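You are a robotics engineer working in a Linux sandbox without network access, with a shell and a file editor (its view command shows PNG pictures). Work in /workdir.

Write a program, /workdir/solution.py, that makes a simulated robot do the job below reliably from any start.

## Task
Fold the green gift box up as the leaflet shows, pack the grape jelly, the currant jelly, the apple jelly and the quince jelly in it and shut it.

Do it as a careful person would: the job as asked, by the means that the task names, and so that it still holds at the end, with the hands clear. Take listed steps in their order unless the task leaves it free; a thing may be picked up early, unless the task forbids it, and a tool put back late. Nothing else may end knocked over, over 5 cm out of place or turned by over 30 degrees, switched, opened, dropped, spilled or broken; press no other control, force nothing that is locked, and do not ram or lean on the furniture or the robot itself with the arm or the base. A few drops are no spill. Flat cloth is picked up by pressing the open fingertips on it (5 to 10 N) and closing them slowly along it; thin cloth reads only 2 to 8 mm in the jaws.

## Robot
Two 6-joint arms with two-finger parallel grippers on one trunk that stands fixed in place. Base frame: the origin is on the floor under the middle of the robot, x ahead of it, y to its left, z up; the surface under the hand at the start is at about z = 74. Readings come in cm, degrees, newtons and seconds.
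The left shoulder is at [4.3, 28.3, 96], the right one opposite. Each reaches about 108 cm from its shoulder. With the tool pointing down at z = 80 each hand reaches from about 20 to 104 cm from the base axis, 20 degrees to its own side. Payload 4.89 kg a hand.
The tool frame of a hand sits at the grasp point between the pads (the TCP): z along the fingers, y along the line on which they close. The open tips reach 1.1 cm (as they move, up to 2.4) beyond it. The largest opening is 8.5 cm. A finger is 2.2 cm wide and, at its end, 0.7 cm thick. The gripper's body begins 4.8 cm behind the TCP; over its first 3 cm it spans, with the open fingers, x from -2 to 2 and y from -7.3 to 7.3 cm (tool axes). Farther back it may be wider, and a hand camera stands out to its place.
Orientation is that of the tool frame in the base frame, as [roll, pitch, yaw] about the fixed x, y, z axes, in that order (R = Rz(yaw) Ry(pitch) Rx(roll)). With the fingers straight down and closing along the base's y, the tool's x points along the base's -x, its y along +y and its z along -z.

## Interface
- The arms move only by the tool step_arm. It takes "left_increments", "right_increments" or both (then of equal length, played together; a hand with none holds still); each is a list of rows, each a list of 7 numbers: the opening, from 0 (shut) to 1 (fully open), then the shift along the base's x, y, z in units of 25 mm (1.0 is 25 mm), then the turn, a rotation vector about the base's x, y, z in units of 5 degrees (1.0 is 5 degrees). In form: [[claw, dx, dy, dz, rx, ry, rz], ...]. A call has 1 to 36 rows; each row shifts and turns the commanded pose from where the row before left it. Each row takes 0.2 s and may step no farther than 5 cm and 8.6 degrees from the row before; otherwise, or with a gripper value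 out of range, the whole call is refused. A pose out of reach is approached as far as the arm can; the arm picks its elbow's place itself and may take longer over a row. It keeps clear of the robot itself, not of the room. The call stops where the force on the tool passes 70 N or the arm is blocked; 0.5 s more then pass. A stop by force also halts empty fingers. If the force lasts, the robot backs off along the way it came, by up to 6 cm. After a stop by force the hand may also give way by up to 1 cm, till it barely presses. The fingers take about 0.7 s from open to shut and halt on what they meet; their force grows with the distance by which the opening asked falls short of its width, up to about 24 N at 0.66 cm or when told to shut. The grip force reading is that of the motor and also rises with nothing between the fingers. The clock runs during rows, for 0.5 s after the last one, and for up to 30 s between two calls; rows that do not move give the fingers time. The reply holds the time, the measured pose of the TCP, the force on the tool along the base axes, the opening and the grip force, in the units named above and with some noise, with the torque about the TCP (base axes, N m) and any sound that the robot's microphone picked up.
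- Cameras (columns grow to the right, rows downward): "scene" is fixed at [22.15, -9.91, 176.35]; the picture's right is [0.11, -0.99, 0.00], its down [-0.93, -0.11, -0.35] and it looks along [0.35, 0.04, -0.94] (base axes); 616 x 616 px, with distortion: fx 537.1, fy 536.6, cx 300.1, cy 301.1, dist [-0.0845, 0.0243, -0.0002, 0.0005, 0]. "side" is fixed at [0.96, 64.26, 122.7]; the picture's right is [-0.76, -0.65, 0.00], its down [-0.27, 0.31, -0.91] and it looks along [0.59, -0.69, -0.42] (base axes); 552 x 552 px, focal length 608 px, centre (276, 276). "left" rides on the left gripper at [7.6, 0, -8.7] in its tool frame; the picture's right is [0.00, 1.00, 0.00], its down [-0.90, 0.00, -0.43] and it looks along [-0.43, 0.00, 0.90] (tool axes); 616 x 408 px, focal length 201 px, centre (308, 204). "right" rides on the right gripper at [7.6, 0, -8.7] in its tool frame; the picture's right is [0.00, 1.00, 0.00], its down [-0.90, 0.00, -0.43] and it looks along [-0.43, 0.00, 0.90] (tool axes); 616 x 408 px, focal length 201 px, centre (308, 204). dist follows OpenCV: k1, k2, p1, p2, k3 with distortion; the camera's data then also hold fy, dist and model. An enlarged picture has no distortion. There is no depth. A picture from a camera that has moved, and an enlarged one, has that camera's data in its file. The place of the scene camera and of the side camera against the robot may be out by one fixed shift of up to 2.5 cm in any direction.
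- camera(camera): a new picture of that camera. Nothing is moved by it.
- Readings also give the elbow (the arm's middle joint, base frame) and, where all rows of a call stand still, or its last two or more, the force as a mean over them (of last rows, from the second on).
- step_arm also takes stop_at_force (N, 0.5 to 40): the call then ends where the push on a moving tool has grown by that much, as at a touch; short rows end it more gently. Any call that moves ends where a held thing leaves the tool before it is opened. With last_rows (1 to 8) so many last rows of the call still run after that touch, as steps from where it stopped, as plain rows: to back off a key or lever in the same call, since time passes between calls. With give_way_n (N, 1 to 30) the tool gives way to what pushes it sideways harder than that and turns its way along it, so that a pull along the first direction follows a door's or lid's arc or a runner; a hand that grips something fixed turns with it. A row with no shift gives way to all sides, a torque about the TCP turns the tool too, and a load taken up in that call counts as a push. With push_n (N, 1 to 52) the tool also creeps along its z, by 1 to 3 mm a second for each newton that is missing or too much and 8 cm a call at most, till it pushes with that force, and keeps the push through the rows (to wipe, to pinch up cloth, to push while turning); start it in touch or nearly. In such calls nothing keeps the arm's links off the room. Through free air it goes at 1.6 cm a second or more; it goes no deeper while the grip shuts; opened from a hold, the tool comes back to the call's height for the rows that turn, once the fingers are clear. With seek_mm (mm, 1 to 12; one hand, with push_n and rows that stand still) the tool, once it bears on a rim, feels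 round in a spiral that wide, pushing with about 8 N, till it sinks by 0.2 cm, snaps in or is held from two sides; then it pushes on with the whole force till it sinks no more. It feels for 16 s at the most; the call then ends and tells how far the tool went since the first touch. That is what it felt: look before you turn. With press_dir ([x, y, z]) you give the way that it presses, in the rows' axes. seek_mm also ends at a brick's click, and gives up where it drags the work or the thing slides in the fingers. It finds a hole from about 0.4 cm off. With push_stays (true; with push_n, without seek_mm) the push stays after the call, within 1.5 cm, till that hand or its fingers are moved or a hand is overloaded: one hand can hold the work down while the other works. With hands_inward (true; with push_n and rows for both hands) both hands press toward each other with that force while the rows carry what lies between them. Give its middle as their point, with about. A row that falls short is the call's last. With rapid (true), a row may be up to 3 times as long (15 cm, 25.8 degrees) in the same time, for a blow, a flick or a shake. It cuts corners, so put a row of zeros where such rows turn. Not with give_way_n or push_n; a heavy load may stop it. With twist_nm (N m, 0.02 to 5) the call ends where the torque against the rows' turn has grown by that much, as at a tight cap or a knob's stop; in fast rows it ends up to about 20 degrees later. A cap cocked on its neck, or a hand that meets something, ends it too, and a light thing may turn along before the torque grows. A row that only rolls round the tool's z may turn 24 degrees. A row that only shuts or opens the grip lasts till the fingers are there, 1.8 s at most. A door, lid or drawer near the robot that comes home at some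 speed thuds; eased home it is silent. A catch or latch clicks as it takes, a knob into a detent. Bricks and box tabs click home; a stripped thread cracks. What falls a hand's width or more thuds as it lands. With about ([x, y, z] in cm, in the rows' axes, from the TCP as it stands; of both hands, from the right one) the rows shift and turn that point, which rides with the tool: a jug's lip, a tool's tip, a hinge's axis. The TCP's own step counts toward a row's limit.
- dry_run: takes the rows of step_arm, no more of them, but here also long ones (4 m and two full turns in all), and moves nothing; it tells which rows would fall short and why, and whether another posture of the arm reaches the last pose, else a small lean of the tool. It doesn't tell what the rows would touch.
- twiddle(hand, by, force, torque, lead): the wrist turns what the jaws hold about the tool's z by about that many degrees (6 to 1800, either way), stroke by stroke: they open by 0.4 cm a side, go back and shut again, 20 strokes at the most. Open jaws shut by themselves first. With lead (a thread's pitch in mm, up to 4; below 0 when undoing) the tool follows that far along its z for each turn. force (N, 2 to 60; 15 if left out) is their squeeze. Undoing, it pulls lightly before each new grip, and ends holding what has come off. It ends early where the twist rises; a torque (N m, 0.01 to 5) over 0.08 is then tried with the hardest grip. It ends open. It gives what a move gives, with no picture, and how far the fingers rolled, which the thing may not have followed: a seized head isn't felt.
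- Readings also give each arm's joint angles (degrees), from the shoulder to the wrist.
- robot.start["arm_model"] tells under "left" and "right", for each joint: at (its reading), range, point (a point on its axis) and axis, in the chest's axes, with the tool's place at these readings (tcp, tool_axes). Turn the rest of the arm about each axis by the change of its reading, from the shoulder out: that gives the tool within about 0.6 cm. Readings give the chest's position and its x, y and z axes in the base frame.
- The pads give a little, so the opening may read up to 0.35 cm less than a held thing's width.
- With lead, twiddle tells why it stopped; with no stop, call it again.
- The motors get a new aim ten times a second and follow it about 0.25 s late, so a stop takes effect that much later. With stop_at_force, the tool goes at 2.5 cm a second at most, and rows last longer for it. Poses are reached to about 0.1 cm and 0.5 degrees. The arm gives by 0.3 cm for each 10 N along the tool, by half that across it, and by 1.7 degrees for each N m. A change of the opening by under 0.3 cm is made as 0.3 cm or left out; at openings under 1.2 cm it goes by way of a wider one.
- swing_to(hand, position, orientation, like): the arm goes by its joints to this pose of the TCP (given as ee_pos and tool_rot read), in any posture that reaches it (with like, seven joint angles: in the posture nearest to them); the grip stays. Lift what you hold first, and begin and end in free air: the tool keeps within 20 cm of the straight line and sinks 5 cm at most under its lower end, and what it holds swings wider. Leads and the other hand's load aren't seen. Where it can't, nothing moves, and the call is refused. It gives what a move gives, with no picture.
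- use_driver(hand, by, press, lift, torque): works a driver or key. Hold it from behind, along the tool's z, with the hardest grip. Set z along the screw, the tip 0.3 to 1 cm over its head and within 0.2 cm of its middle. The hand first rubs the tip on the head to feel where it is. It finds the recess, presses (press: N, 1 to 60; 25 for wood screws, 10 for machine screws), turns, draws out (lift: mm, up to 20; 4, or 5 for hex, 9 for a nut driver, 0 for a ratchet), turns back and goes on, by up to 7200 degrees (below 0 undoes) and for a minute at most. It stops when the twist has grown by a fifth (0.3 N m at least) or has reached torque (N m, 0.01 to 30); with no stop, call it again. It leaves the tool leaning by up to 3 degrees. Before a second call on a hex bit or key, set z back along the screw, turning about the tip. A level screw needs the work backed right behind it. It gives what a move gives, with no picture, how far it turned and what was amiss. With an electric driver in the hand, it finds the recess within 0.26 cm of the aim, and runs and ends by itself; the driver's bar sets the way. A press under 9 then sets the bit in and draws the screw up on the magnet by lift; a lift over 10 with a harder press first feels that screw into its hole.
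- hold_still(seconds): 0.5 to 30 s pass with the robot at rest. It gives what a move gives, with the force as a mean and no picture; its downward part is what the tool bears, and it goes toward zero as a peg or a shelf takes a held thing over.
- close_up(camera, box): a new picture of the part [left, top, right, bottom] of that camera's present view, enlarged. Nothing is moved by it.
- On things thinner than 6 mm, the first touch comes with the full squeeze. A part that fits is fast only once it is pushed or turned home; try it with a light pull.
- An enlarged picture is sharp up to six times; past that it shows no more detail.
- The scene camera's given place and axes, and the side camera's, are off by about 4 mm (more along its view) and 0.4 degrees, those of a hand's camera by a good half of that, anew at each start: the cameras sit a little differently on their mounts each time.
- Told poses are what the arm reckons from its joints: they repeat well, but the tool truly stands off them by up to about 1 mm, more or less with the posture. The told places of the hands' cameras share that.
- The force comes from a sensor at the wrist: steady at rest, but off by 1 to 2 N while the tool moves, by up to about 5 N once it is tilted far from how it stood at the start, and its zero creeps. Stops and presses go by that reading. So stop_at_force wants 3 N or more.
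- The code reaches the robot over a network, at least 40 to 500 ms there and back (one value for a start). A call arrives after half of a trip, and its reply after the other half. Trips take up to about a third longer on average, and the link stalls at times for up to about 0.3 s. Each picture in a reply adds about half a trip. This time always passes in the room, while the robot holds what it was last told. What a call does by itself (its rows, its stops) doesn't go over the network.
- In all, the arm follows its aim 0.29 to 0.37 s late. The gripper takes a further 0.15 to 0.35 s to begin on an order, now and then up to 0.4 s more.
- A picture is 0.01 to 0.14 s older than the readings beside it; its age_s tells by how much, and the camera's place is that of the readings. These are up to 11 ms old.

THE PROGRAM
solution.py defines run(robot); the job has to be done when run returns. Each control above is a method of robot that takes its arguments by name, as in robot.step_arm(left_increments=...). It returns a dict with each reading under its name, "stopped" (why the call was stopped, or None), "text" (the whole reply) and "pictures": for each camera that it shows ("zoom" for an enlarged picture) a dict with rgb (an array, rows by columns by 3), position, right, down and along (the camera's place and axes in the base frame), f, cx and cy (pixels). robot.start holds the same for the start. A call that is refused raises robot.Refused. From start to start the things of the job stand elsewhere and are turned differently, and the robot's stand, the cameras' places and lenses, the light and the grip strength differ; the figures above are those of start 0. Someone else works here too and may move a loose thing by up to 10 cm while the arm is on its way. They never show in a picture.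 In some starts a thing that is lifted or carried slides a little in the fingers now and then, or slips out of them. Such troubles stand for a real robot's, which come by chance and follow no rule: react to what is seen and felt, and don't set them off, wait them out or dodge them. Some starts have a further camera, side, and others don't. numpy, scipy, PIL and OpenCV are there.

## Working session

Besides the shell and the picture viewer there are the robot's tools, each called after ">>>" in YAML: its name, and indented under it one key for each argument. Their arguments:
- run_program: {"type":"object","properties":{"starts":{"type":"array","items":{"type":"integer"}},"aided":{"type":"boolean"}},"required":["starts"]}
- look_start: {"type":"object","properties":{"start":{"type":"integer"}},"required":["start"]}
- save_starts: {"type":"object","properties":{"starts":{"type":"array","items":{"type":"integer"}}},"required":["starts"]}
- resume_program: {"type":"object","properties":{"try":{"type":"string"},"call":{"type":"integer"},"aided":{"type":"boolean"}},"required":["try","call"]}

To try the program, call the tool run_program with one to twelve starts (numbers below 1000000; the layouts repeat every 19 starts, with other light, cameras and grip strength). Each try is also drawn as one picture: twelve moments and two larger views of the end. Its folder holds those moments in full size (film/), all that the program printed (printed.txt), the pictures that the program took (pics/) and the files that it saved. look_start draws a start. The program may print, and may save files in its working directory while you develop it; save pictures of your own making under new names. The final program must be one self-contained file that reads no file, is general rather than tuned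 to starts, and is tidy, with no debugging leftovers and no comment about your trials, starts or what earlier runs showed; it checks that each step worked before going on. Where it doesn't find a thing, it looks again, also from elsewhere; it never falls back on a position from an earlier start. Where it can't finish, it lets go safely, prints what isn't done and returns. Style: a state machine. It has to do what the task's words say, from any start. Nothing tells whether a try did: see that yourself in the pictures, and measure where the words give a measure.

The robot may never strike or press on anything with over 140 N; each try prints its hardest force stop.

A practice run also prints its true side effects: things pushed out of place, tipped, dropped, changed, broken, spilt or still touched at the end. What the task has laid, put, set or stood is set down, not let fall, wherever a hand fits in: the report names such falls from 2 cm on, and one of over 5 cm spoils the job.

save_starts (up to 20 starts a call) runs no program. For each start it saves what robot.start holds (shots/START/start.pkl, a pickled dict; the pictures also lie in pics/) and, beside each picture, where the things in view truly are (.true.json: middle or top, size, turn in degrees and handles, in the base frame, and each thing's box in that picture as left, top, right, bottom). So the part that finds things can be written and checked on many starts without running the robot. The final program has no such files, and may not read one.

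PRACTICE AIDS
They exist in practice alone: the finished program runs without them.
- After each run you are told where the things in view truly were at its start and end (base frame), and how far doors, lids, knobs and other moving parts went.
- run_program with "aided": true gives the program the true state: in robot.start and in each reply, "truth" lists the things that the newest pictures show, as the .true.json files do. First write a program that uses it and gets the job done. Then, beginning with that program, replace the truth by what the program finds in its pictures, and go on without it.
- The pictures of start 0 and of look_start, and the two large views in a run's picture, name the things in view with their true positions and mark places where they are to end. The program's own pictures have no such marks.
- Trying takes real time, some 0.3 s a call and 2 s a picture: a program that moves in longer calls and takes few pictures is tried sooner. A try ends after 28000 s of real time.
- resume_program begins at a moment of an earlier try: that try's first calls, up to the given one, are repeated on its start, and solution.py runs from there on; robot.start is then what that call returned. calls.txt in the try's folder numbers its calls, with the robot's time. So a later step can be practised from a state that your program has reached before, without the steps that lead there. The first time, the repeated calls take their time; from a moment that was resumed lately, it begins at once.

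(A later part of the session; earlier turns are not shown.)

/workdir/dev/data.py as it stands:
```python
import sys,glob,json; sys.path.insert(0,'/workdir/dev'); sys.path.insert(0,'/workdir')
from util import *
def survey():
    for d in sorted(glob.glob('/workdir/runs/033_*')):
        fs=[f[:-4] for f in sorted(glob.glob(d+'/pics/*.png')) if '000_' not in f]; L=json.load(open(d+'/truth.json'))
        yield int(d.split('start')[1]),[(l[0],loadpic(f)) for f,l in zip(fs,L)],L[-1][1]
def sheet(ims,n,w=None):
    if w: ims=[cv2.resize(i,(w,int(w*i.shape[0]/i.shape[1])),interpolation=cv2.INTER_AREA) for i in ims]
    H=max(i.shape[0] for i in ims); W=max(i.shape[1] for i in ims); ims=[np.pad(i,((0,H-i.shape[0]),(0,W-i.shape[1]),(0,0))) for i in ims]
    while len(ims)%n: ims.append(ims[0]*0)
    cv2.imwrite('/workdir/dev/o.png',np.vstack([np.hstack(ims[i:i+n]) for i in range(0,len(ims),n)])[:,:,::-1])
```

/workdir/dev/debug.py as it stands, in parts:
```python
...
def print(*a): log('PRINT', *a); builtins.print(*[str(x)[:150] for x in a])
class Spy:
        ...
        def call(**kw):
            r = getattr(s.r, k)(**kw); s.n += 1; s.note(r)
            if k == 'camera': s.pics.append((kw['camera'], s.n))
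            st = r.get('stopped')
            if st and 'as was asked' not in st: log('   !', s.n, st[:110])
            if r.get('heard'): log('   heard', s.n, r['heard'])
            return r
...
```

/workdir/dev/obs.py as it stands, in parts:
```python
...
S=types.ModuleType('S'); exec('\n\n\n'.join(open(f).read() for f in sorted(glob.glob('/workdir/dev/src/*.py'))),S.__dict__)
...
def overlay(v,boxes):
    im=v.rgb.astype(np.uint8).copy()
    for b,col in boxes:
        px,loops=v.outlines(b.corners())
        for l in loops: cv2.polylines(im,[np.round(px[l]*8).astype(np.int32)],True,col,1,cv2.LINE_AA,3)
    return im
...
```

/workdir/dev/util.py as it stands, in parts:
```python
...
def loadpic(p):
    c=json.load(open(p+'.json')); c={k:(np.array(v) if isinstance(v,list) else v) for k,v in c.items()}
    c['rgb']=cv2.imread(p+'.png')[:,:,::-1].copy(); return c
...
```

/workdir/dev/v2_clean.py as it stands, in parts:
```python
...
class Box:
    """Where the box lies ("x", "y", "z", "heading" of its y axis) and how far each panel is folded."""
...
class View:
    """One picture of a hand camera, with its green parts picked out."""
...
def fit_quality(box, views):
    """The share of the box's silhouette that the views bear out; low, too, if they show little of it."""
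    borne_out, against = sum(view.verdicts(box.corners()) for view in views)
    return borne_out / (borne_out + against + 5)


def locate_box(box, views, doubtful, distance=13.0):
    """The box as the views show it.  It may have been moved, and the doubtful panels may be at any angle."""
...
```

View /workdir/dev/o.png

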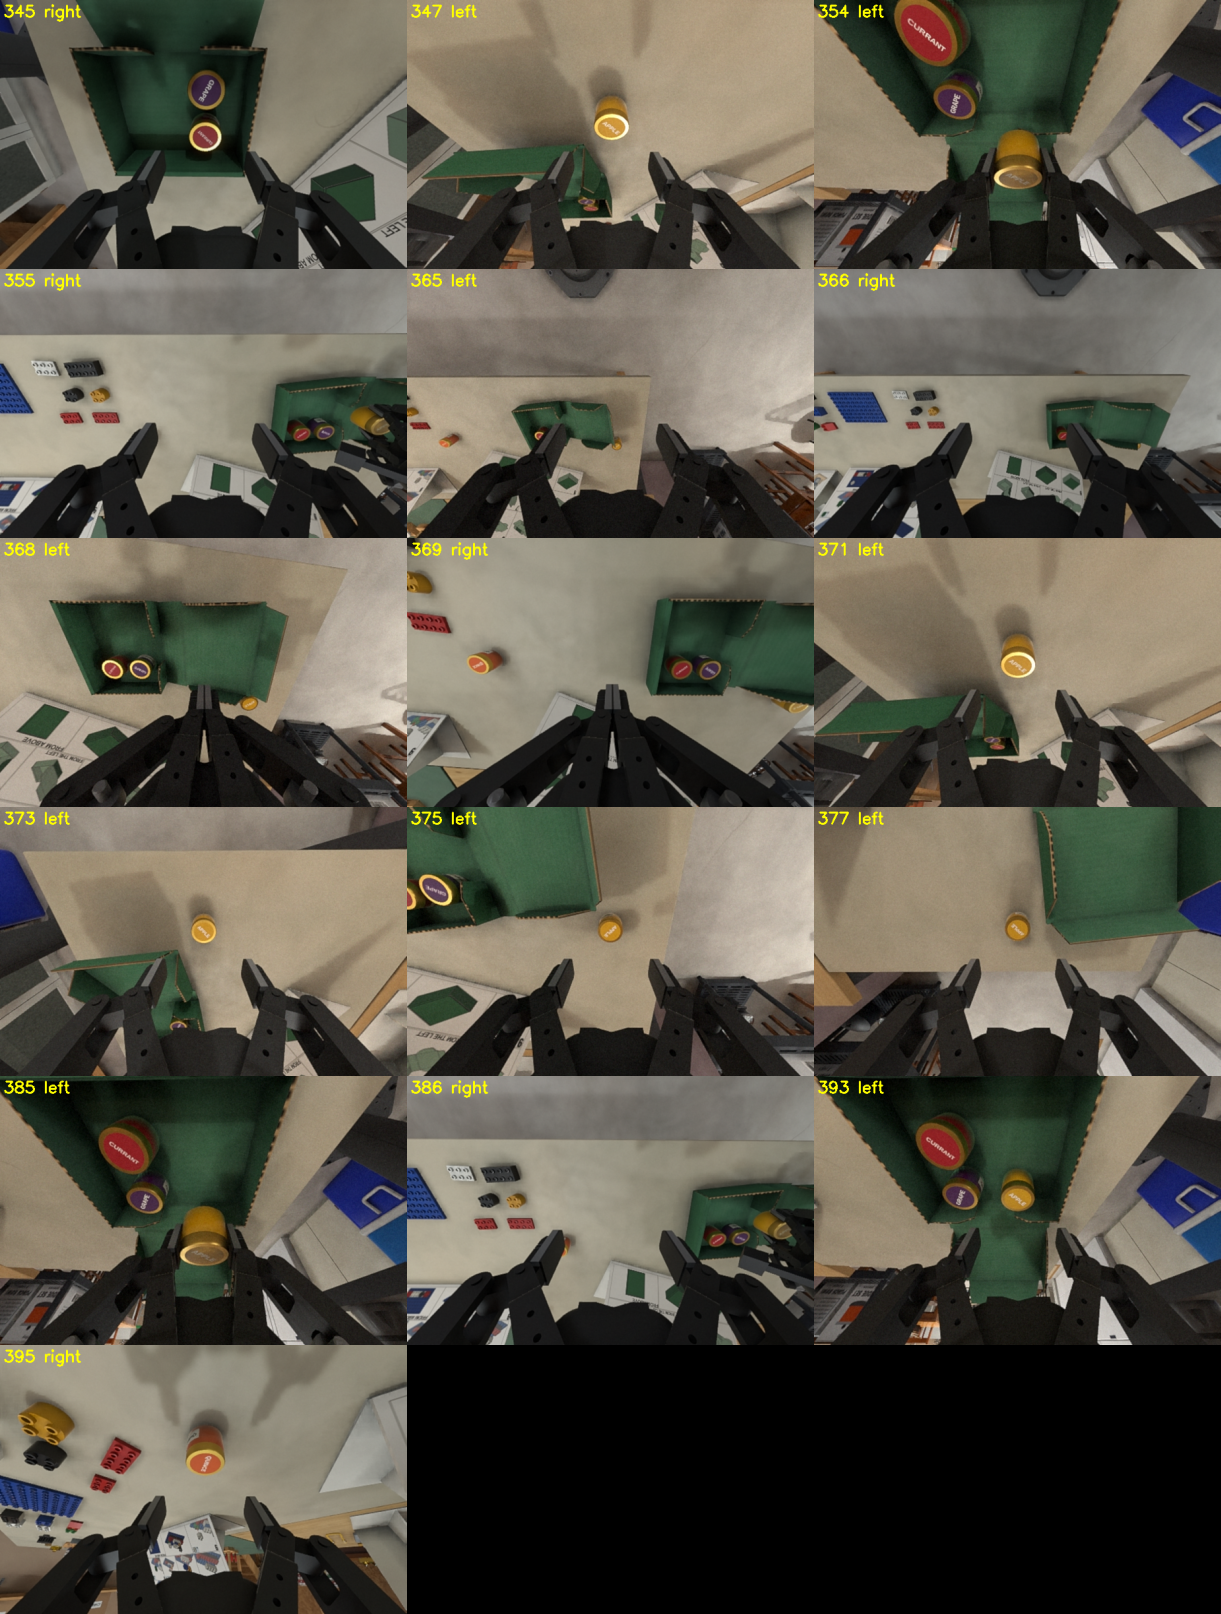

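```bash
cd /workdir && cat dev/src/30_box.py dev/src/40_vision.py dev/src/60_bench.py
```

```text
# ----------------------------------------------------------------------------------- box model

CARD = 0.27
NEAR, FAR = 1, -1
SIDE_NAME = {NEAR: "near", FAR: "far"}

# A panel is hinged to its parent along the line that lies `hinge` cm from the middle of the flat
# blank in the direction `out`; it reaches `length` cm beyond that line.
Panel = namedtuple("Panel", "parent out hinge length outline")


def blank_panels():
    def both_halves(*half):
        return [*half, *[(-x, y) for x, y in reversed(half)]]

    front, back = (0, -1), (0, 1)
    panels = {
        "floor": Panel(None, back, 0, 0, both_halves((8.65, -7.41), (8.65, 7.4))),
        "front wall": Panel("floor", front, 7.41, 5.09, both_halves((8.85, -12.5), (8.85, -7.41))),
        "wall top": Panel("front wall", front, 12.5, 0.69, both_halves((8.35, -13.19), (8.35, -12.5))),
        "inner wall": Panel("wall top", front, 13.19, 5.0, both_halves((8.15, -18.12), (8.35, -13.19))),
        "back wall": Panel("floor", back, 7.4, 5.13, both_halves((8.65, 7.4), (8.65, 12.53))),
        "lid": Panel("back wall", back, 12.53, 13.79, both_halves((8.3, 12.53), (8.3, 26.32))),
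        "flap": Panel("lid", back, 26.32, 4.38, both_halves((7.65, 26.32), (6.6, 30.72))),
    }
    ear = [(9.0, 7.06), (13.6, 7.06), (13.6, 11.0), (12.6, 13.0), (9.0, 13.0)]
    wing = [(8.22, 13.05), (9.7, 13.7), (11.1, 15.35), (12.55, 17.9), (12.55, 24.15), (8.22, 25.75)]
    tab = [(3.1, -18.1), (6.4, -18.1), (6.4, -18.42), (3.1, -18.42)]
    for sign, name in SIDE_NAME.items():
        side = [(sign * x, y) for x, y in ((8.65, -7.2), (13.78, -7.2), (13.78, 7.2), (8.65, 7.2))]
        panels[name + " side"] = Panel("floor", (sign, 0), 8.65, 5.13, side)
        panels[name + " wing"] = Panel("lid", (sign, 0), 8.22, 4.33, [(sign * x, y) for x, y in wing])
        panels[name + " tab"] = Panel("inner wall", front, 18.1, 0.3, [(sign * x, y) for x, y in tab])
        for end, out in (("front", front), ("back", back)):
            outline = [(sign * x, out[1] * y) for x, y in ear]
            panels[f"{name} {end} ear"] = Panel(name + " side", out, 7.06, 5.94, outline)
    return panels


PANELS = blank_panels()
SLABS = {name: np.array([(x, y, z) for z in (0, CARD) for x, y in panel.outline]) for name, panel in PANELS.items()}
SLAB_ENDS = np.cumsum([len(slab) for slab in SLABS.values()])


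def folding(panel, angle):
    """The 4 x 4 transform that folds a panel up about its crease."""
    (x, y), (c, s) = panel.out, cos_sin(angle)
    rotation = np.array([[y * y + c * x * x, (c - 1) * x * y, -s * x],
                         [(c - 1) * x * y, x * x + c * y * y, -s * y],
                         [s * x, s * y, c]])
    pivot = vec(x * panel.hinge, y * panel.hinge, CARD / 2)
    transform = np.eye(4)
    transform[:3, :3], transform[:3, 3] = rotation, pivot - rotation @ pivot
    return transform


class Box:
    """Where the box lies ("x", "y", "z", "heading" of its y axis) and how far each panel is folded."""

    def __init__(self, state, resting_on="floor"):
        self.state = {**dict.fromkeys(PANELS, 0.0), **state}
        self.resting_on = "floor" if self.lid_lies_flat else resting_on

    def __getitem__(self, name):
        return self.state[name]

    def changed(self, changes):
        return Box({**self.state, **changes}, self.resting_on)

    @property
    def origin(self):
        return vec(self["x"], self["y"], self["z"])

    @property
    def axes(self):
        c, s = cos_sin(self["heading"])
        mirror = -1.0 if s > 0 else 1.0
        return np.array([[mirror * s, c, 0], [-mirror * c, s, 0], [0, 0, 1]])

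    @property
    def lid_lies_flat(self):
        """Whether the back wall is still uncreased, so that both the floor and the lid are on the table."""
        return self["back wall"] < 15

    def apart(self, other):
        """By how much the two places differ, a turn counting with its effect on the floor's corners."""
        return np.linalg.norm(self.origin - other.origin) + 0.2 * abs(wrap(self["heading"] - other["heading"]))

    def to_base(self, points):
        return self.origin + np.asarray(points, float) @ self.axes.T

    def from_base(self, points):
        return (np.asarray(points, float) - self.origin) @ self.axes

    def transforms(self):
        chain = {None: np.eye(4)}
        for name, panel in PANELS.items():
            chain[name] = chain[panel.parent] @ folding(panel, self[name])
        level = np.linalg.inv(chain[self.resting_on])
        return {name: level @ chain[name] for name in PANELS}

    def point(self, name, x, y):
        """Where this point of the flat blank's underside is now, in the box frame."""
        return (self.transforms()[name] @ vec(x, y, 0, 1))[:3]

    def corners(self):
        """The corners of all panels in the base frame, one slab after the other."""
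        moved = [SLABS[name] @ t[:3, :3].T + t[:3, 3] for name, t in self.transforms().items()]
        return self.to_base(np.vstack(moved))

    def rims(self):
        """Points along the edges of all panels, in the box frame."""
        points = []
        for name, panel in PANELS.items():
            corners = [self.point(name, *corner) for corner in panel.outline]
            for start, end in zip(corners, np.roll(corners, -1, 0)):
                points += list(np.linspace(start, end, int(np.linalg.norm(end - start) / 2.5) + 1, endpoint=False))
        return np.array(points)
# -------------------------------------------------------------------------------------- vision

MOUNT_SPREAD = vec(0.25, 0.25, 0.25, 0.3, 0.3, 0.3)  # how far a hand camera may sit off its told pose
EDGE_BLEED = 0.3  # pixels by which the brighter table spreads over the card's edge
NEAREST = 1.5  # the least depth at which a camera sees things


class View:
    """One picture of a hand camera, with its green parts picked out."""

    def __init__(self, hand, picture):
        self.hand = hand
        self.told_place = vec(*picture["position"])
        self.told_axes = np.array([picture["right"], picture["down"], picture["along"]], float).T
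        self.focal, self.middle = float(picture["f"]), vec(picture["cx"], picture["cy"]) - 0.5
        self.mount(np.zeros(6))
        self.rgb = np.asarray(picture["rgb"], np.float32)
        red, green, blue = cv2.split(cv2.GaussianBlur(self.rgb, (0, 0), 0.7))
        self.size = green.shape
        self.greenness = (green - red) / (green + red + 12)
        self.green = (self.greenness > 0.085) & (green > 1.06 * blue + 1)
        self.bright = (self.greenness < 0.05) & (green > 0.42 * np.percentile(green, 85)) & (blue < 1.12 * green)
        self.evidence = self.green.astype(np.float32) - self.bright  # for the box +1, against it -1

    def mount(self, error):
        self.place = self.told_place + self.told_axes @ error[:3]
        self.axes = self.told_axes @ Rotation.from_rotvec(error[3:], degrees=True).as_matrix()

    def project(self, points):
        """Pixels of base-frame points, and their depths."""
        seen = (points - self.place) @ self.axes
        depth = seen[..., 2]
        return self.middle + self.focal * seen[..., :2] / np.maximum(depth, 0.5)[..., None], depth

    def sample(self, layer, pixels, smooth=cv2.INTER_LINEAR):
        pixels = pixels.astype(np.float32)
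        return cv2.remap(np.asarray(layer, np.float32), pixels[..., 0], pixels[..., 1], smooth)

    def outlines(self, corners):
        """The pixels of the box's corners and, for each panel wholly ahead of the camera, its outline's indices."""
        pixels, depth = self.project(corners)
        loops = [index[cv2.convexHull(pixels[index].astype(np.float32), returnPoints=False).ravel()]
                 for index in np.split(np.arange(len(corners)), SLAB_ENDS[:-1]) if depth[index].min() > NEAREST]
        return pixels, loops

    def silhouette(self, corners):
        return self.mask(np.split(corners, SLAB_ENDS[:-1]))

    def screened(self, corners, point):
        """The mask of those panels that stand between the camera and this point."""
        return self.mask([slab for slab in np.split(corners, SLAB_ENDS[:-1])
                          if np.prod((vec(self.place, point) - slab[0]) @ (slab[len(slab) // 2] - slab[0])) < 0])

    def mask(self, slabs):
        """The pixels that these slabs cover.  What reaches behind the camera is cut off just ahead of it."""
        mask = np.zeros(self.size, np.uint8)
        for slab in slabs:
            depth = (slab - self.place) @ self.axes[:, 2:] - NEAREST
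            ahead = depth[:, 0] > 0
            if ahead.any():
                parts = depth[ahead, None] / (depth[ahead, None] - depth[~ahead])
                cuts = slab[ahead, None] + parts * (slab[~ahead] - slab[ahead, None])
                pixels, _ = self.project(np.vstack([slab[ahead], *cuts]))
                cv2.fillConvexPoly(mask, cv2.convexHull(np.round(pixels * 8).astype(np.int32)), 1, shift=3)
        return mask

    def border(self, corners):
        """Points along the part of the box's silhouette that lies within the picture."""
        pixels, loops = self.outlines(corners)
        first, second, parts = [0], [1], [0.0]
        for loop in loops:
            for a, b in zip(loop, np.roll(loop, -1)):
                count = int(min(np.linalg.norm(pixels[b] - pixels[a]), 900) / 5)
                first += [a] * count
                second += [b] * count
                parts += [(k + 0.5) / count for k in range(count)]
        first, second, parts = np.array(first), np.array(second), np.array(parts)[:, None]
        normals = (pixels[second] - pixels[first]) @ np.array([[0.0, -1.0], [1.0, 0.0]])
        normals /= np.linalg.norm(normals, axis=1, keepdims=True) + 1e-9
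        edges = Edges(first, second, parts, normals, pixels[first] * (1 - parts) + pixels[second] * parts)
        outer = self.across(self.silhouette(corners), edges, (2, 4)).max(1) < 0.3
        inside = (np.abs(edges.places - self.middle) < self.middle - 3).all(1)
        return edges, outer & inside & (parts[:, 0] > 0)

    def across(self, layer, edges, offsets):
        """Samples of a layer at these distances outward of the edge points."""
        return self.sample(layer, edges.places[:, None] + edges.normals[:, None] * vec(*offsets)[:, None])

    def match_edges(self, corners, reach):
        """Pairs points of the silhouette with the green's edge within `reach` pixels of them."""
        edges, usable = self.border(corners)
        offsets = np.arange(-reach - 4, reach + 5)
        greenness, green, bright = (self.across(layer, edges, offsets)
                                    for layer in (self.greenness, self.green, self.bright))
        drop = greenness[:, 3:-5] - greenness[:, 5:-3]
        merit = drop * (green[:, 1:-7] > 0.5) * (bright[:, 7:-1] > 0.5) * np.exp(-0.5 * (offsets[4:-4] / reach) ** 2)
        best = np.clip(merit.argmax(1), 1, drop.shape[1] - 2)
        before, peak, after = (drop[np.arange(len(best)), best + k] for k in (-1, 0, 1))
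        fraction = np.clip(0.5 * (before - after) / np.minimum(before - 2 * peak + after, -1e-6), -1, 1)
        gap = offsets[4:-4][best] + fraction + EDGE_BLEED
        edges = edges._replace(places=edges.places + edges.normals * gap[:, None])
        return Edges(*(field[usable & (merit.max(1) > 0.035)] for field in edges))

    def verdicts(self, corners):
        """How many points of the silhouette the picture bears out, and how many it speaks against."""
        edges, usable = self.border(corners)
        rim, deeper, outer = (self.across(self.evidence, edges, (k - 1, k + 1)).mean(1) for k in (-6, -11, 6))
        inner = np.maximum(rim, deeper)  # the card's cut edge is not green
        return vec((usable & (inner > 0.5) & (outer < -0.5)).sum(), (usable & ((inner < -0.5) | (outer > 0.5))).sum())


class Edges(namedtuple("Edges", "first second parts normals places")):
    """Points on the panels' edges, each between two corners, and their places in a picture."""

    def gaps(self, pixels):
        points = pixels[self.first] * (1 - self.parts) + pixels[self.second] * self.parts
        return ((points - self.places) * self.normals).sum(1)


def fit_box(box, views, spread, mounts=None, reaches=(12, 8, 5, 3, 3)):
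    """Fits the named parts of the box's state (name: expected error) to the green's edges in the views.

    With `mounts` (hand: six errors) the cameras' mounts are fitted too, in place.
    """
    names, hands = list(spread), list(mounts or ())
    sigma = np.concatenate([[spread[name] for name in names], *[MOUNT_SPREAD] * len(hands)])
    prior = np.concatenate([[box[name] for name in names], np.zeros(6 * len(hands))])
    values = np.concatenate([prior[:len(names)], *[mounts[hand] for hand in hands]])

    def apply(trial):
        for hand, error in zip(hands, trial[len(names):].reshape(-1, 6)):
            mounts[hand] = error
            for view in views:
                if view.hand == hand:
                    view.mount(error)
        return box.changed(dict(zip(names, trial)))

    def gaps(trial, matches):
        corners = apply(trial).corners()
        return np.concatenate([edges.gaps(view.project(corners)[0]) for view, edges in matches])

    for reach in reaches:
        corners = apply(values).corners()
        matches = [(view, view.match_edges(corners, reach)) for view in views]
        gap = gaps(values, matches)
        slopes = np.stack([(gaps(values + 0.01 * unit, matches) - gap) / 0.01 for unit in np.eye(len(values))], 1)
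        step = np.zeros(len(values))
        for tolerance in np.geomspace(reach, max(0.6, reach / 5), 4):
            weights = 0.25 / (1 + ((gap + slopes @ step) / tolerance) ** 2) ** 2
            information = slopes.T @ (slopes * weights[:, None]) + np.diag(sigma ** -2.0)
            step = -np.linalg.solve(information, slopes.T @ (weights * gap) + (values - prior) / sigma ** 2)
        values = values + step
    return apply(values)


def table_grid(centre, half_size, cell):
    """Base-frame points of a square patch at the centre's height; rows run along x, columns along y."""
    steps = np.arange(-half_size, half_size + cell / 2, cell)
    return centre + np.stack(np.meshgrid(steps, steps, [0.0], indexing="ij"), -1)[:, :, 0]


def search_box(box, views, distance, turns):
    """The shift (up to `distance`) and the turn that lay the box's silhouette best on the green."""
    cell, half = 0.5, 36.0
    wide = table_grid(box.origin, half + distance, cell)
    seen = []
    for view in views:
        pixels, depth = view.project(wide)
        seen.append(view.sample(view.evidence, pixels) * (depth > NEAREST).astype(np.float32))
    best = (-np.inf, {})
    for angle in turns:
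        corners = box.changed({"heading": box["heading"] + angle}).corners()
        score = 0
        for view, evidence in zip(views, seen):
            shadow = view.place + (corners - view.place) * (
                (view.place[2] - box["z"]) / np.maximum(view.place[2] - corners[:, 2:], 2.0))
            cells = ((shadow - box.origin)[:, 1::-1] + half) / cell
            template = np.zeros((int(2 * half / cell) + 1,) * 2, np.float32)
            for slab in np.split(cells, SLAB_ENDS[:-1]):
                cv2.fillConvexPoly(template, cv2.convexHull(np.round(slab * 8).astype(np.int32)), 1.0, shift=3)
            score = score + cv2.matchTemplate(evidence, template, cv2.TM_CCORR)
        if score.max() > best[0]:
            dx, dy = np.array(np.unravel_index(score.argmax(), score.shape)) * cell - distance
            best = (score.max(), {"x": box["x"] + dx, "y": box["y"] + dy, "heading": wrap(box["heading"] + angle)})
    return box.changed(best[1])


def agreement(box, views):
    """The evidence summed over the box's silhouettes."""
    corners = box.corners()
    return sum(float(view.evidence[view.silhouette(corners) > 0].sum()) for view in views)


def fit_quality(box, views):
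    """The share of the box's silhouette that the views bear out; low, too, if they show little of it."""
    borne_out, against = sum(view.verdicts(box.corners()) for view in views)
    return borne_out / (borne_out + against + 5)


def locate_box(box, views, doubtful, distance=13.0):
    """The box as the views show it.  It may have been moved, and the doubtful panels may be at any angle."""
    place = {"x": 1.0, "y": 1.0, "heading": 3.0}

    def scan(guess, name):
        angles = np.arange(-60.0 if "ear" in name else 0.0, 103.0, 6.0)
        options = [guess.changed({name: angle}) for angle in (guess[name], *angles)]
        return max(options, key=lambda option: agreement(option, views) - 1.5 * abs(option[name] - box[name]))

    def refine(guess):
        guess = fit_box(guess, views, place, reaches=(14, 9, 6))
        for name in doubtful:
            guess = scan(guess, name)
        spread = {**place, **{name: 2.0 for name in PANELS if abs(box[name]) > 5}, **dict.fromkeys(doubtful, 6.0)}
        fitted = fit_box(guess, views, spread, reaches=(8, 5, 3, 3))
        return guess.changed({name: fitted[name] for name in (*place, *doubtful)})

    guesses = [box]
    if not box.lid_lies_flat and box["lid"] < 15:  # the empty box rests as well on its open lid as on its floor
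        guesses.append(Box(box.state, "lid" if box.resting_on == "floor" else "floor"))
    moved = [search_box(guess, views, distance, range(-30, 31, 5)) for guess in guesses]
    guesses += [guess for guess in moved if guess.apart(box) > 1.5]
    return max(map(refine, guesses), key=lambda guess: agreement(guess, views))
# --------------------------------------------------------------------------- moves at the box

HALF_FINGER = 1.1
TABLE_MIDDLE = (70.0, -5.0)  # the middle of where the robot searches
UNSEEN_BLANK = Box({"x": 70.0, "y": 0.0, "z": 74.0, "heading": 0.0})


def lookout(x, y, z, camera_side=180):
    return Pose(vec(x, y, z), pointing_down(camera_side), 1.0)


SURVEY_STATIONS = ({"left": lookout(58, 20, 110), "right": lookout(58, -24, 110)},
                   {"left": lookout(72, 22, 108, 90), "right": lookout(72, -30, 108, -90)})
FURTHER_STATIONS = ({"left": lookout(62, 38, 100), "right": lookout(62, -45, 100)},
                    {"left": lookout(80, 34, 104), "right": lookout(80, -38, 104)})


def require(condition, trouble):
    if not condition:
        raise Setback(trouble)


def camera_turn(axes):
    """How far the hand's camera is turned away from facing the robot."""
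    return np.degrees(np.arctan2(-axes[1, 0], -axes[0, 0]))


class Bench:
    """What the robot knows of the table, and the looks and moves that the job's steps are made of."""

    def __init__(self, robot):
        self.robot, self.arms = robot, Arms(robot)
        self.mounts = {hand: np.zeros(6) for hand in HANDS}
        self.box, self.table = UNSEEN_BLANK, None
        self.views = []  # the newest ones
        self.jars = {}  # name: place
        self.packed = {}  # name: place in the box frame
        self.settled = None  # the box where it was last found to have room

    # ---- poses

    @property
    def hands(self):
        """The hand on the side of the box's front and the hand on the side of its lid."""
        return HANDS if self.box.axes[1, 1] < 0 else HANDS[::-1]

    def tool(self, camera=0.0, lean=0.0):
        """Tool axes with the camera toward this heading of the box frame and the wrist leaning to the lid."""
        local = self.box.axes @ turn((-1, 0, 0), lean) @ pointing_down(camera)
        return np.stack([local[:, 0], np.cross(local[:, 2], local[:, 0]), local[:, 2]], 1)

    def at(self, point, axes, grip=0.0):
        """The pose with the fingertips at this point of the box frame."""
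        return Pose(self.box.to_base(point) - axes[:, 2] * finger_reach(grip), axes, grip)

    def bearing(self, point, side, camera, lean, depth=0.0):
        """The pose in which the shut fingers, from this side along y, bear the point `depth` above their tips."""
        c, s = cos_sin(lean)
        return self.at(point + depth * vec(0, -s, -c) + side * HALF_FINGER * vec(0, c, -s), self.tool(camera, lean))

    def shifted(self, pose, by):
        return pose._replace(place=pose.place + self.box.axes @ by)

    def tip(self, hand):
        return self.box.from_base(self.arms.tip(hand))

    def force(self, hand):
        return self.arms.force(hand) @ self.box.axes

    # ---- moves

    def free_height(self):
        return max(8.0, self.box.corners()[:, 2].max() - self.box["z"] + 2.5)

    def raised(self, pose, height=None):
        tip = pose.place[2] + pose.axes[2, 2] * finger_reach(pose.grip) - self.box["z"]
        return pose._replace(place=pose.place + UP * max(0.0, (height or self.free_height()) - tip))

    def route(self, hand, goal, *via, height=None):
        """Up, across to above the goal and down to it.  Wide turns go by way of the camera facing the robot."""
        start, end = self.raised(self.arms.pose(hand), height), self.raised(goal, height)
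        turns = camera_turn(start.axes), camera_turn(end.axes)
        if abs(turns[0] - turns[1]) > 120 and not via:
            via = [Pose((start.place + end.place) / 2, pointing_down(180 + np.mean(turns)), goal.grip)]
        return [*(within_reach(hand, self.raised(pose, height)) for pose in (start, *via, end)), goal]

    def go(self, goals):
        self.arms.travel({hand: self.route(hand, goal) for hand, goal in goals.items()})

    def shift(self, hand, by, **options):
        return self.arms.move(hand, self.shifted(self.arms.aim[hand], by), **options)

    def ease(self, hand, *poses):
        """A slow move on which the hand should meet nothing."""
        require(not self.arms.move(hand, *poses, touch=8.0), "something is in the hand's way")

    def land(self, hand, point, axes, grip=0.0):
        """From above, sets the fingertips down on the surface that is at this point."""
        point = vec(*point)
        self.arms.holding.discard(hand)
        touched = self.arms.move(hand, self.at(point + 0.7 * UP, axes, grip), touch=4.0) or self.arms.move(
            hand, self.at(point - 0.8 * UP, axes, grip), touch=4.0, shift=0.4)
        require(touched and abs(self.tip(hand)[2] - point[2]) < 0.7, "the fingers did not land where expected")

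    def press(self, hand, force):
        """Presses down with this force and keeps it up while the other hand works."""
        for _ in range(3):
            missing = force - self.force(hand)[2]
            if abs(missing) < 0.12 * force + 1:
                break
            self.shift(hand, missing * vec(0.0065, 0, -1 / 34), shift=0.5)
        self.arms.holding.add(hand)

    # ---- looks

    def shoot(self, hands=HANDS):
        views = [View(hand, self.robot.camera(camera=hand)["pictures"][hand]) for hand in hands]
        for view in views:
            view.mount(self.mounts[view.hand])
        return views

    def observe(self, expected=None):
        """Looks from where the hands are.  Panels with an expected angle may turn out to be at any other."""
        self.views = self.shoot()
        self.accept(locate_box(self.box.changed(expected or {}), self.views, list(expected or ())))

    def accept(self, box):
        require(fit_quality(box, self.views) > 0.6, "the box does not look as it should")
        self.box = box

    def confirm(self):
        """Makes sure that the box has stayed in its place while the hands were on their way."""
        before = self.box
        self.observe()
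        require(self.box.apart(before) < 1.5, "the box has been moved")

    def park(self, front=(0, -16), lid=(0, 16)):
        height = max(12.0 if self.box.lid_lies_flat else 17.0, self.free_height())
        self.go({hand: within_reach(hand, self.at((*spot, height), self.tool()))
                 for hand, spot in zip(self.hands, (front, lid))})

    def look(self, expected=None, **spots):
        """Takes the hands off the box and looks at it from above, once more if it is not where it was."""
        self.box = self.box.changed(expected or {})
        for _ in range(3):
            before = self.box
            self.park(**spots)
            self.observe({name: self.box[name] for name in expected or ()})
            if self.box.apart(before) < 4.0:
                break

    def overlook(self, stations):
        """The views from high above the table, a pair for each station."""
        pairs = []
        for station in stations:
            self.arms.travel({hand: self.route(hand, pose, height=26.0) for hand, pose in station.items()})
            pairs.append(self.shoot())
        return pairs

    # ---- room to work

    def nearer_hand(self, *places):
        return max(HANDS, key=lambda hand: min(spare_reach(hand, place + 34 * UP) for place in places))

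    def stand_aside(self, hand, *places):
        """A pose for this hand, out of the way of the other one's work at these places."""
        side = 1 if hand == "left" else -1
        y = side * max(20.0, max(side * place[1] for place in places) + 28.0)
        return lookout(min(self.box["x"], 70.0), y, self.box["z"] + 22.0)

    def hover(self, spots, *places):
        """Brings these hands above their spots of the box; a hand with none keeps away from the places."""
        self.go({hand: self.at((*spots[hand], self.free_height()), self.tool()) if hand in spots
                 else self.stand_aside(hand, *places) for hand in HANDS})

    def drag(self, goal):
        """Slides the box to the goal's place with fingertips pressed on its floor and, to turn it, on its lid."""
        def usable(hand, spot):
            places = np.array([box.to_base((*spot, 0)) for box in (self.box, goal)])
            return spare_reach(hand, places + 35 * UP).min() > 0 and self.table.from_edge(places).min() > 1

        front, lid = self.hands
        spots = {front: (0, -3), lid: (0, 24) if usable(lid, (0, 24)) else (0, 15)}
        if not (self.box.lid_lies_flat and all(usable(hand, spot) for hand, spot in spots.items())):
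            spots = {self.nearer_hand(self.box.origin, goal.origin): (0, 0.8)}
        self.hover(spots, self.box.origin, goal.origin)
        self.confirm()
        for hand, spot in spots.items():
            self.land(hand, (*spot, CARD), self.tool())
        for hand in spots:
            self.press(hand, 15.0)

        def moved(pose, part):
            swing = turn(UP, part * wrap(goal["heading"] - self.box["heading"]))
            middle = self.box.origin + part * (goal.origin - self.box.origin)
            return Pose(middle + swing @ (pose.place - self.box.origin), swing @ pose.axes, 0.0)

        parts = (0.2, 0.4, 0.6, 0.8, 1.0, 1.0, 1.0)
        self.arms.play({hand: [moved(self.arms.aim[hand], part) for part in parts] for hand in spots}, 1.2, 2.5)
        self.arms.play({hand: [self.shifted(self.arms.aim[hand], 1.5 * UP)] for hand in spots}, 0.5)
        self.box = goal
        self.look()

    def make_room(self, needs):
        """Drags the box to where the first of these needs is met, and if possible the later ones too."""
        for _ in range(3):
            for jar in find_jars(self.views, self.box.origin, 50.0, 0.25):
                if jar.score > 0.6 and 2 < np.linalg.norm(jar.place - self.jars.get(jar.name, jar.place)) < 12:
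                    self.jars[jar.name] = jar.place
            loose = [place for name, place in self.jars.items() if name not in self.packed]
            goal = better_place(self.box, needs, self.table, loose)
            if goal is None:
                break
            self.drag(goal)
        self.settled = self.box

    def keep_room(self, needs):
        """Makes room again if the box has been moved since."""
        if self.box.apart(self.settled) > 4.0:
            self.make_room(needs)
```

```bash
cd /workdir && cat dev/util.py | head -60; cat dev/obs.py; cat dev/src/90_job.py
```

```text
import json,pickle,numpy as np,cv2
def loadpic(p):
    c=json.load(open(p+'.json')); c={k:(np.array(v) if isinstance(v,list) else v) for k,v in c.items()}
    c['rgb']=cv2.imread(p+'.png')[:,:,::-1].copy(); return c
def project(c,P):
    d=np.asarray(P,float)-c['position']
    z=d@c['along']; x=d@c['right']/z; y=d@c['down']/z
    if c.get('dist') is not None:
        k1,k2,p1,p2,k3=c['dist']; r2=x*x+y*y; g=1+k1*r2+k2*r2*r2+k3*r2**3
        x,y=x*g+2*p1*x*y+p2*(r2+2*x*x), y*g+p1*(r2+2*y*y)+2*p2*x*y
    return np.stack([c['f']*x+c['cx'],c.get('fy',c['f'])*y+c['cy']],-1)
def truth(s):
    st=pickle.load(open(f'/workdir/shots/{s}/start.pkl','rb')); T={}
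    for c in st['pictures']:
        for t in json.load(open(f'/workdir/shots/{s}/pics/000_{c}.true.json'))['things']: T[t['name']]=t
    return st,T
def ortho(c,ctr,yaw,z,xr,yr,ppc):
    xs=np.arange(xr[0],xr[1],1/ppc); ys=np.arange(yr[1],yr[0],-1/ppc)
    X,Y=np.meshgrid(xs,ys); a=np.radians(yaw)
    P=np.stack([ctr[0]+X*np.cos(a)-Y*np.sin(a),ctr[1]+X*np.sin(a)+Y*np.cos(a),X*0+z],-1)
    uv=project(c,P).astype(np.float32)
    return cv2.remap(c['rgb'],uv[...,0]-.5,uv[...,1]-.5,cv2.INTER_CUBIC)
"""helpers for recorded observations"""
import sys,glob,pickle,types,time; sys.path.insert(0,'/workdir/dev')
from util import *
from data import sheet
S=types.ModuleType('S'); exec('\n\n\n'.join(open(f).read() for f in sorted(glob.glob('/workdir/dev/src/*.py'))),S.__dict__)
sys.modules['S']=S; np.set_printoptions(precision=2,suppress=True,linewidth=200)
def load(run):
    d=glob.glob(f'/workdir/runs/{run}')[0]; O=pickle.load(open(d+'/obs.pkl','rb'))
    fs=[f[:-4] for f in sorted(glob.glob(d+'/pics/*.png'),key=lambda f:int(f.split('/')[-1].split('_')[0])) if '/000_' not in f]
    ns=sorted({n for o in O for k in ('pics','allpics') for h,n in o.get(k,[])}); M=dict(zip(ns,fs)) if len(fs)>len(ns) and "RESUME=" not in open(d+"/solution.py").read().replace(" ","").replace("RESUME=globals","") else dict(zip(ns[::-1],fs[::-1]))
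    if len(ns)!=len(fs): print('pics mismatch',d,len(ns),len(fs))
    for i,o in enumerate(O): o['M']=M; o['dir']=d; o['i']=i; o['tag']=d.split('/')[-1].replace('_start','.')+f':{i}'
    return O
def views(o,key='pics'):
    V=[]
    for h,n in o[key]:
        v=S.View(h,loadpic(o['M'][n])); v.mount(o['mounts'][h]); V.append(v)
    return V
def truebox(o):
    return S.Box({**o['after'],**{k:v for k,v in o['true'].items() if not k.startswith('age')}},o['on'])
def overlay(v,boxes):
    im=v.rgb.astype(np.uint8).copy()
    for b,col in boxes:
        px,loops=v.outlines(b.corners())
        for l in loops: cv2.polylines(im,[np.round(px[l]*8).astype(np.int32)],True,col,1,cv2.LINE_AA,3)
    return im
if __name__=='__main__':
    ims=[]
    for a in sys.argv[1:]:
        r,i=a.split(':'); o=load(r)[int(i)]
        for v in views(o): ims.append(overlay(v,[(S.Box(o['after'],o['on']),(255,0,0)),(truebox(o),(255,255,0))] if 'after' in o else []))
    sheet(ims,2)
# ------------------------------------------------------------------------------ state machine

JELLIES = ("grape", "currant", "apple", "quince")


class Job(Packer):
    """Each state does one step and checks it, and may name the state to go on with instead of the next one.

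    After a setback the job frees its hands, finds the box again and tries the step once more.
    """

    ATTEMPTS = 6

    def __init__(self, robot):
        super().__init__(robot)
        self.attempts = Counter()
        self.state = "find the blank"
        self.changing = []  # the panels that the present step may have moved
        self.states = {
            "find the blank": self.survey,
            "fold the near side": lambda: self.side(NEAR, [NEAR_SIDE_NEEDS, FAR_SIDE_NEEDS, EAR_NEEDS, FRONT_NEEDS]),
            "fold the far side": lambda: self.side(FAR, [FAR_SIDE_NEEDS, EAR_NEEDS, FRONT_NEEDS]),
            "fold the front ears": lambda: self.ears(-1, "front"),
            "fold the back ears": lambda: self.ears(1, "back"),
            "fold and lock the front wall": self.front_wall,
            "fold the back wall": self.back_wall,
            "fold the flap and the wings": self.lid_panels,
            "stand the box on its floor": self.stand_level,
            **{f"pack the {name} jelly": (lambda name=name: self.pack(name)) for name in JELLIES},
            "check the contents": self.contents,
            "shut the lid": self.shut,
        }

    def work(self):
        order, troubled = [*self.states, None], False
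        while self.state and self.attempts[self.state] < self.ATTEMPTS:
            try:
                if troubled:
                    self.recover()
                troubled = False
                self.state = self.states[self.state]() or order[order.index(self.state) + 1]
            except (Setback, self.robot.Refused) as trouble:
                print(f"{self.state}: {trouble}")
                self.attempts[self.state] += 1
                troubled = True
        try:
            self.let_go()
            self.withdraw()
        except (Setback, self.robot.Refused) as trouble:
            print(f"withdrawing: {trouble}")
        left = order[order.index(self.state):-1]
        print("Not done: " + ", ".join(left) if left else "The box is folded, packed and shut.")

    @property
    def effort(self):
        """Grows with each failed attempt at the present step."""
        return min(self.attempts[self.state], 3)

    # ---- recovery

    def let_go(self):
        """Puts a carried jar back where it stood and draws both hands back from the box."""
        self.arms.holding.clear()
        self.arms.loaded = False
        if self.load and self.holds_jar(self.load.hand):
            self.put_back()
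        elif self.load:
            self.unload()
        for hand in HANDS:
            pose = self.arms.pose(hand)
            if self.arms.width(hand) > pose.grip * FULL_OPENING + 0.12:
                pose = pose._replace(grip=min(1.0, pose.grip + 0.45))
                self.arms.move(hand, *[pose] * 5)
            if pose.place[2] < self.box["z"] + 15:
                backed = pose._replace(place=pose.place - 3.0 * pose.axes[:, 2])
                self.arms.move(hand, within_reach(hand, backed), shift=1.0)

    def recover(self):
        self.let_go()
        if self.table:
            self.views = self.overlook(SURVEY_STATIONS[:1])[0]
            self.accept(locate_box(self.box, self.views, self.changing, 25.0))
            self.look({name: self.box[name] for name in self.changing})

    def withdraw(self):
        self.go({hand: self.stand_aside(hand, self.box.origin) for hand in HANDS})

    # ---- states

    def survey(self):
        """Finds the blank, the jars and the table's edges, and sets the hands' cameras right on the blank."""
        pairs = self.overlook(SURVEY_STATIONS)
        self.views, place = sum(pairs, []), {"x": 3.0, "y": 3.0, "heading": 5.0}
        self.accept(fit_box(search_box(UNSEEN_BLANK, self.views, 30.0, range(0, 360, 5)), self.views, place))

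        hand = self.nearer_hand(self.box.origin)
        self.hover({hand: (0, 0)}, self.box.origin)
        self.arms.move(hand, self.at((0, 0, 3.0), self.tool()))
        touched = self.arms.move(hand, self.at((0, 0, -2.0), self.tool()), touch=4.0, shift=0.4)
        require(touched, "the table is not to be felt")
        self.box = self.box.changed({"z": self.arms.tip(hand)[2] - CARD})
        self.look()
        pairs.append(self.views)
        require(all(locate_box(self.box, pair, []).apart(self.box) < 1.5 for pair in pairs), "the blank has been moved")

        views = sum(pairs, [])
        self.box = fit_box(self.box, views, place, self.mounts, reaches=(5, 3, 3, 3))
        self.note_jars(find_jars(views, vec(*TABLE_MIDDLE, self.box["z"]), 55.0, 0.25))
        self.table = Table(views, self.box, list(self.jars.values()))

    def check(self, least):
        """Makes sure that these panels have stayed up at these angles at least."""
        for name, angle in least.items():
            require(self.box[name] >= angle, f"the {name} stands at only {self.box[name]:.0f} degrees")

    def side(self, sign, needs):
        name, ears = SIDE_NAME[sign] + " side", [f"{SIDE_NAME[sign]} {end} ear" for end in ("front", "back")]
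        self.changing = [name, *ears]
        self.make_room(needs)
        self.fold_side(sign, self.effort)
        self.look({name: 94.0, **dict.fromkeys(ears, -38.0)}, front=(0, -16) if sign == NEAR else (-11, -9))
        self.check({name: 83.0})

    def ears(self, end, end_name):
        names = {sign: f"{SIDE_NAME[sign]} {end_name} ear" for sign in (FAR, NEAR)}
        self.changing = list(names.values())
        self.make_room([EAR_NEEDS, FRONT_NEEDS])
        self.fold_ears(end, [sign for sign in names if self.box[names[sign]] < 70] or list(names))
        self.box = self.box.changed({"near side": 88.0, "far side": 88.0})
        self.look(dict.fromkeys(self.changing, 90.0), **({"front": (-12, -16)} if end < 0 else {"lid": (-12, 16)}))
        self.check(dict.fromkeys(self.changing, 60.0))

    def front_wall(self):
        self.changing = ["front wall", "wall top", "inner wall"]
        self.make_room([FRONT_NEEDS, LID_NEEDS])
        if self.box["front wall"] < 25:
            self.raise_front()
            self.look({"front wall": 42.0})
            self.check({"front wall": 25.0})
        self.lock_front()
        self.box = self.box.changed({"wall top": 86.0, "inner wall": 94.0, "near side": 90.0, "far side": 90.0})
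        self.look({"front wall": 90.0})
        self.check({"front wall": 80.0})

    def back_wall(self):
        self.changing = ["back wall"]
        self.make_room([LID_NEEDS, PACK_NEEDS])
        if self.box["back wall"] < 20:
            self.raise_back()
        self.look({"back wall": 35.0})
        self.check({"back wall": 20.0})

    def lid_panels(self):
        least = {"flap": 35.0, "far wing": 86.0, "near wing": 86.0}
        self.changing = ["back wall", *least]
        if self.box.resting_on == "floor":
            self.make_room([LID_NEEDS, PACK_NEEDS])
        self.press_lid_flat()
        if self.box["flap"] < least["flap"]:
            self.fold_flap(self.effort)
            self.box = self.box.changed({"flap": 54.0})
        for sign in (FAR, NEAR):
            name = SIDE_NAME[sign] + " wing"
            if self.box[name] < least[name]:
                self.fold_wing(sign, self.effort)
                self.box = self.box.changed({name: 94.0})
        self.release_lid()
        self.look({name: self.box[name] for name in self.changing}, front=(0, 0), lid=(0, 34))
        self.check(least)

    def stand_level(self):
        self.changing = ["back wall", "flap"]
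        if self.box.resting_on == "lid":
            self.level_tray()
            self.look({"back wall": self.box["back wall"]})
        require(self.box.resting_on == "floor", "the box still rests on its lid")
        if not self.packed:
            self.make_room([PACK_NEEDS])

    def pack(self, name):
        if self.box.resting_on == "lid":
            return "stand the box on its floor"
        if name not in self.packed:
            self.keep_room([PACK_NEEDS])
            self.pack_jar(name, self.effort)
        return None

    def contents(self):
        self.count_jars()
        for name in JELLIES:
            if name not in self.packed:
                self.pack_jar(name, self.effort + 1)

    def shut(self):
        self.changing, (front, lid) = ["back wall", "lid", "flap"], self.hands
        if self.box["lid"] < 15:
            self.keep_room([PACK_NEEDS])
        if self.box["back wall"] < 80 or self.box["lid"] < 72:
            self.tuck_in_lid()
            self.press_lid_home(76.0)
        elif self.box["lid"] < 86:
            self.go({front: self.stand_aside(front, self.box.origin), lid: self.behind_lid(90, self.box["lid"] - 10)})
            self.press_lid_home(self.box["lid"] - 10)
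        self.box = self.box.changed({"flap": 87.0})
        self.look({"back wall": 88.0, "lid": 92.0})
        self.check({"back wall": 82.0, "lid": 86.0})


def run(robot):
    Job(robot).work()
```

```bash
cd /workdir && cat > dev/t25.py <<'EOF'
"""fit the box in a clean run's pictures: t25.py RUN x y heading  call[,call] ..."""
import sys; sys.path.insert(0,'/workdir/dev')
from obs import *
d=glob.glob('/workdir/runs/'+sys.argv[1])[0]
cams=[int(l.split()[0]) for l in open(d+'/calls.txt') if 'camera' in l]
fs=[f[:-4] for f in sorted(glob.glob(d+'/pics/*.png'),key=lambda f:int(f.split('/')[-1].split('_')[0])) if '/000_' not in f]
M=dict(zip(cams,fs))
st={'x':float(sys.argv[2]),'y':float(sys.argv[3]),'z':74.0,'heading':float(sys.argv[4]),'front wall':90,'wall top':86,'inner wall':94,'near side':90,'far side':90,'back wall':35,'flap':54,'near wing':94,'far wing':94}
for s in ('near','far'):
    for e in ('front','back'): st[f'{s} {e} ear']=90
ims=[]
for a in sys.argv[5:]:
    V=[]
    for c in map(int,a.split(',')):
        p=loadpic(M[c]); V.append(S.View(M[c].split('_')[-1],p))
        print('   ',c,'cam',np.round(p['position'],1),'along',np.round(p['along'],2))
    b=S.locate_box(S.Box(st),V,['back wall','flap'])
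    b0=S.locate_box(S.Box(st),V,[])
    print(a,{k:round(b[k],1) for k in ('x','y','heading','back wall','flap')},b.resting_on,round(S.fit_quality(b,V),2),'| fixed',{k:round(b0[k],1) for k in ('x','y','heading')},b0.resting_on,round(S.fit_quality(b0,V),2))
    for v in V: ims.append(overlay(v,[(b,(255,0,0))]))
sheet(ims,2)
EOF
python dev/t25.py 049_start126 79.7 -3 97 311,312 321,322 337,338 345 354,355 368,369 385,386
```

```text
    311 cam [ 70.9  13.7 102.5] along [ 0.43  0.04 -0.9 ]
    312 cam [ 74.  -18.2 102.4] along [ 0.43  0.04 -0.9 ]
311,312 {'x': np.float64(80.0), 'y': np.float64(-2.1), 'heading': np.float64(95.9), 'back wall': np.float64(30.8), 'flap': np.float64(65.8)} floor 0.98 | fixed {'x': np.float64(79.9), 'y': np.float64(-2.2), 'heading': np.float64(95.9)} floor 0.98
    321 cam [82.1 11.5 89.6] along [ 0.07 -0.71 -0.7 ]
    322 cam [ 62.6 -30.5 104.7] along [ 0.43  0.   -0.9 ]
321,322 {'x': np.float64(80.1), 'y': np.float64(-2.0), 'heading': np.float64(96.2), 'back wall': np.float64(34.5), 'flap': np.float64(54.0)} floor 0.86 | fixed {'x': np.float64(80.1), 'y': np.float64(-2.0), 'heading': np.float64(96.2)} floor 0.86
    337 cam [ 62.4  25.7 104.7] along [ 0.43  0.   -0.9 ]
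    338 cam [82.8  3.5 92.7] along [ 0.04 -0.43 -0.9 ]
337,338 {'x': np.float64(80.0), 'y': np.float64(-1.8), 'heading': np.float64(96.1), 'back wall': np.float64(34.6), 'flap': np.float64(101.7)} floor 0.87 | fixed {'x': np.float64(80.0), 'y': np.float64(-1.8), 'heading': np.float64(96.1)} floor 0.85
    345 cam [82.8  3.4 93.3] along [ 0.04 -0.43 -0.9 ]
345 {'x': np.float64(80.2), 'y': np.float64(-2.5), 'heading': np.float64(95.7), 'back wall': np.float64(33.2), 'flap': np.float64(54.0)} floor 0.95 | fixed {'x': np.float64(80.1), 'y': np.float64(-2.5), 'heading': np.float64(95.7)} floor 0.95
    354 cam [77.3 -9.4 89.5] along [-0.07  0.71 -0.7 ]
    355 cam [ 62.4 -30.5 104.7] along [ 0.43 -0.01 -0.9 ]
354,355 {'x': np.float64(79.9), 'y': np.float64(-4.9), 'heading': np.float64(97.0), 'back wall': np.float64(20.5), 'flap': np.float64(54.1)} floor 0.84 | fixed {'x': np.float64(79.8), 'y': np.float64(-4.9), 'heading': np.float64(97.4)} floor 0.82
    368 cam [ 70.5   9.8 102.1] along [ 0.43  0.05 -0.9 ]
    369 cam [ 74.3 -22.  102.1] along [ 0.43  0.05 -0.9 ]
368,369 {'x': np.float64(79.8), 'y': np.float64(-5.0), 'heading': np.float64(96.4), 'back wall': np.float64(15.9), 'flap': np.float64(63.8)} floor 0.98 | fixed {'x': np.float64(79.9), 'y': np.float64(-5.0), 'heading': np.float64(96.3)} floor 0.9
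    385 cam [ 77.2 -12.3  89.5] along [-0.08  0.71 -0.7 ]
    386 cam [ 62.6 -33.4 104.7] along [ 0.44  0.   -0.9 ]
385,386 {'x': np.float64(79.9), 'y': np.float64(-4.8), 'heading': np.float64(96.7), 'back wall': np.float64(20.6), 'flap': np.float64(54.0)} floor 0.84 | fixed {'x': np.float64(79.9), 'y': np.float64(-4.8), 'heading': np.float64(97.0)} floor 0.82
```

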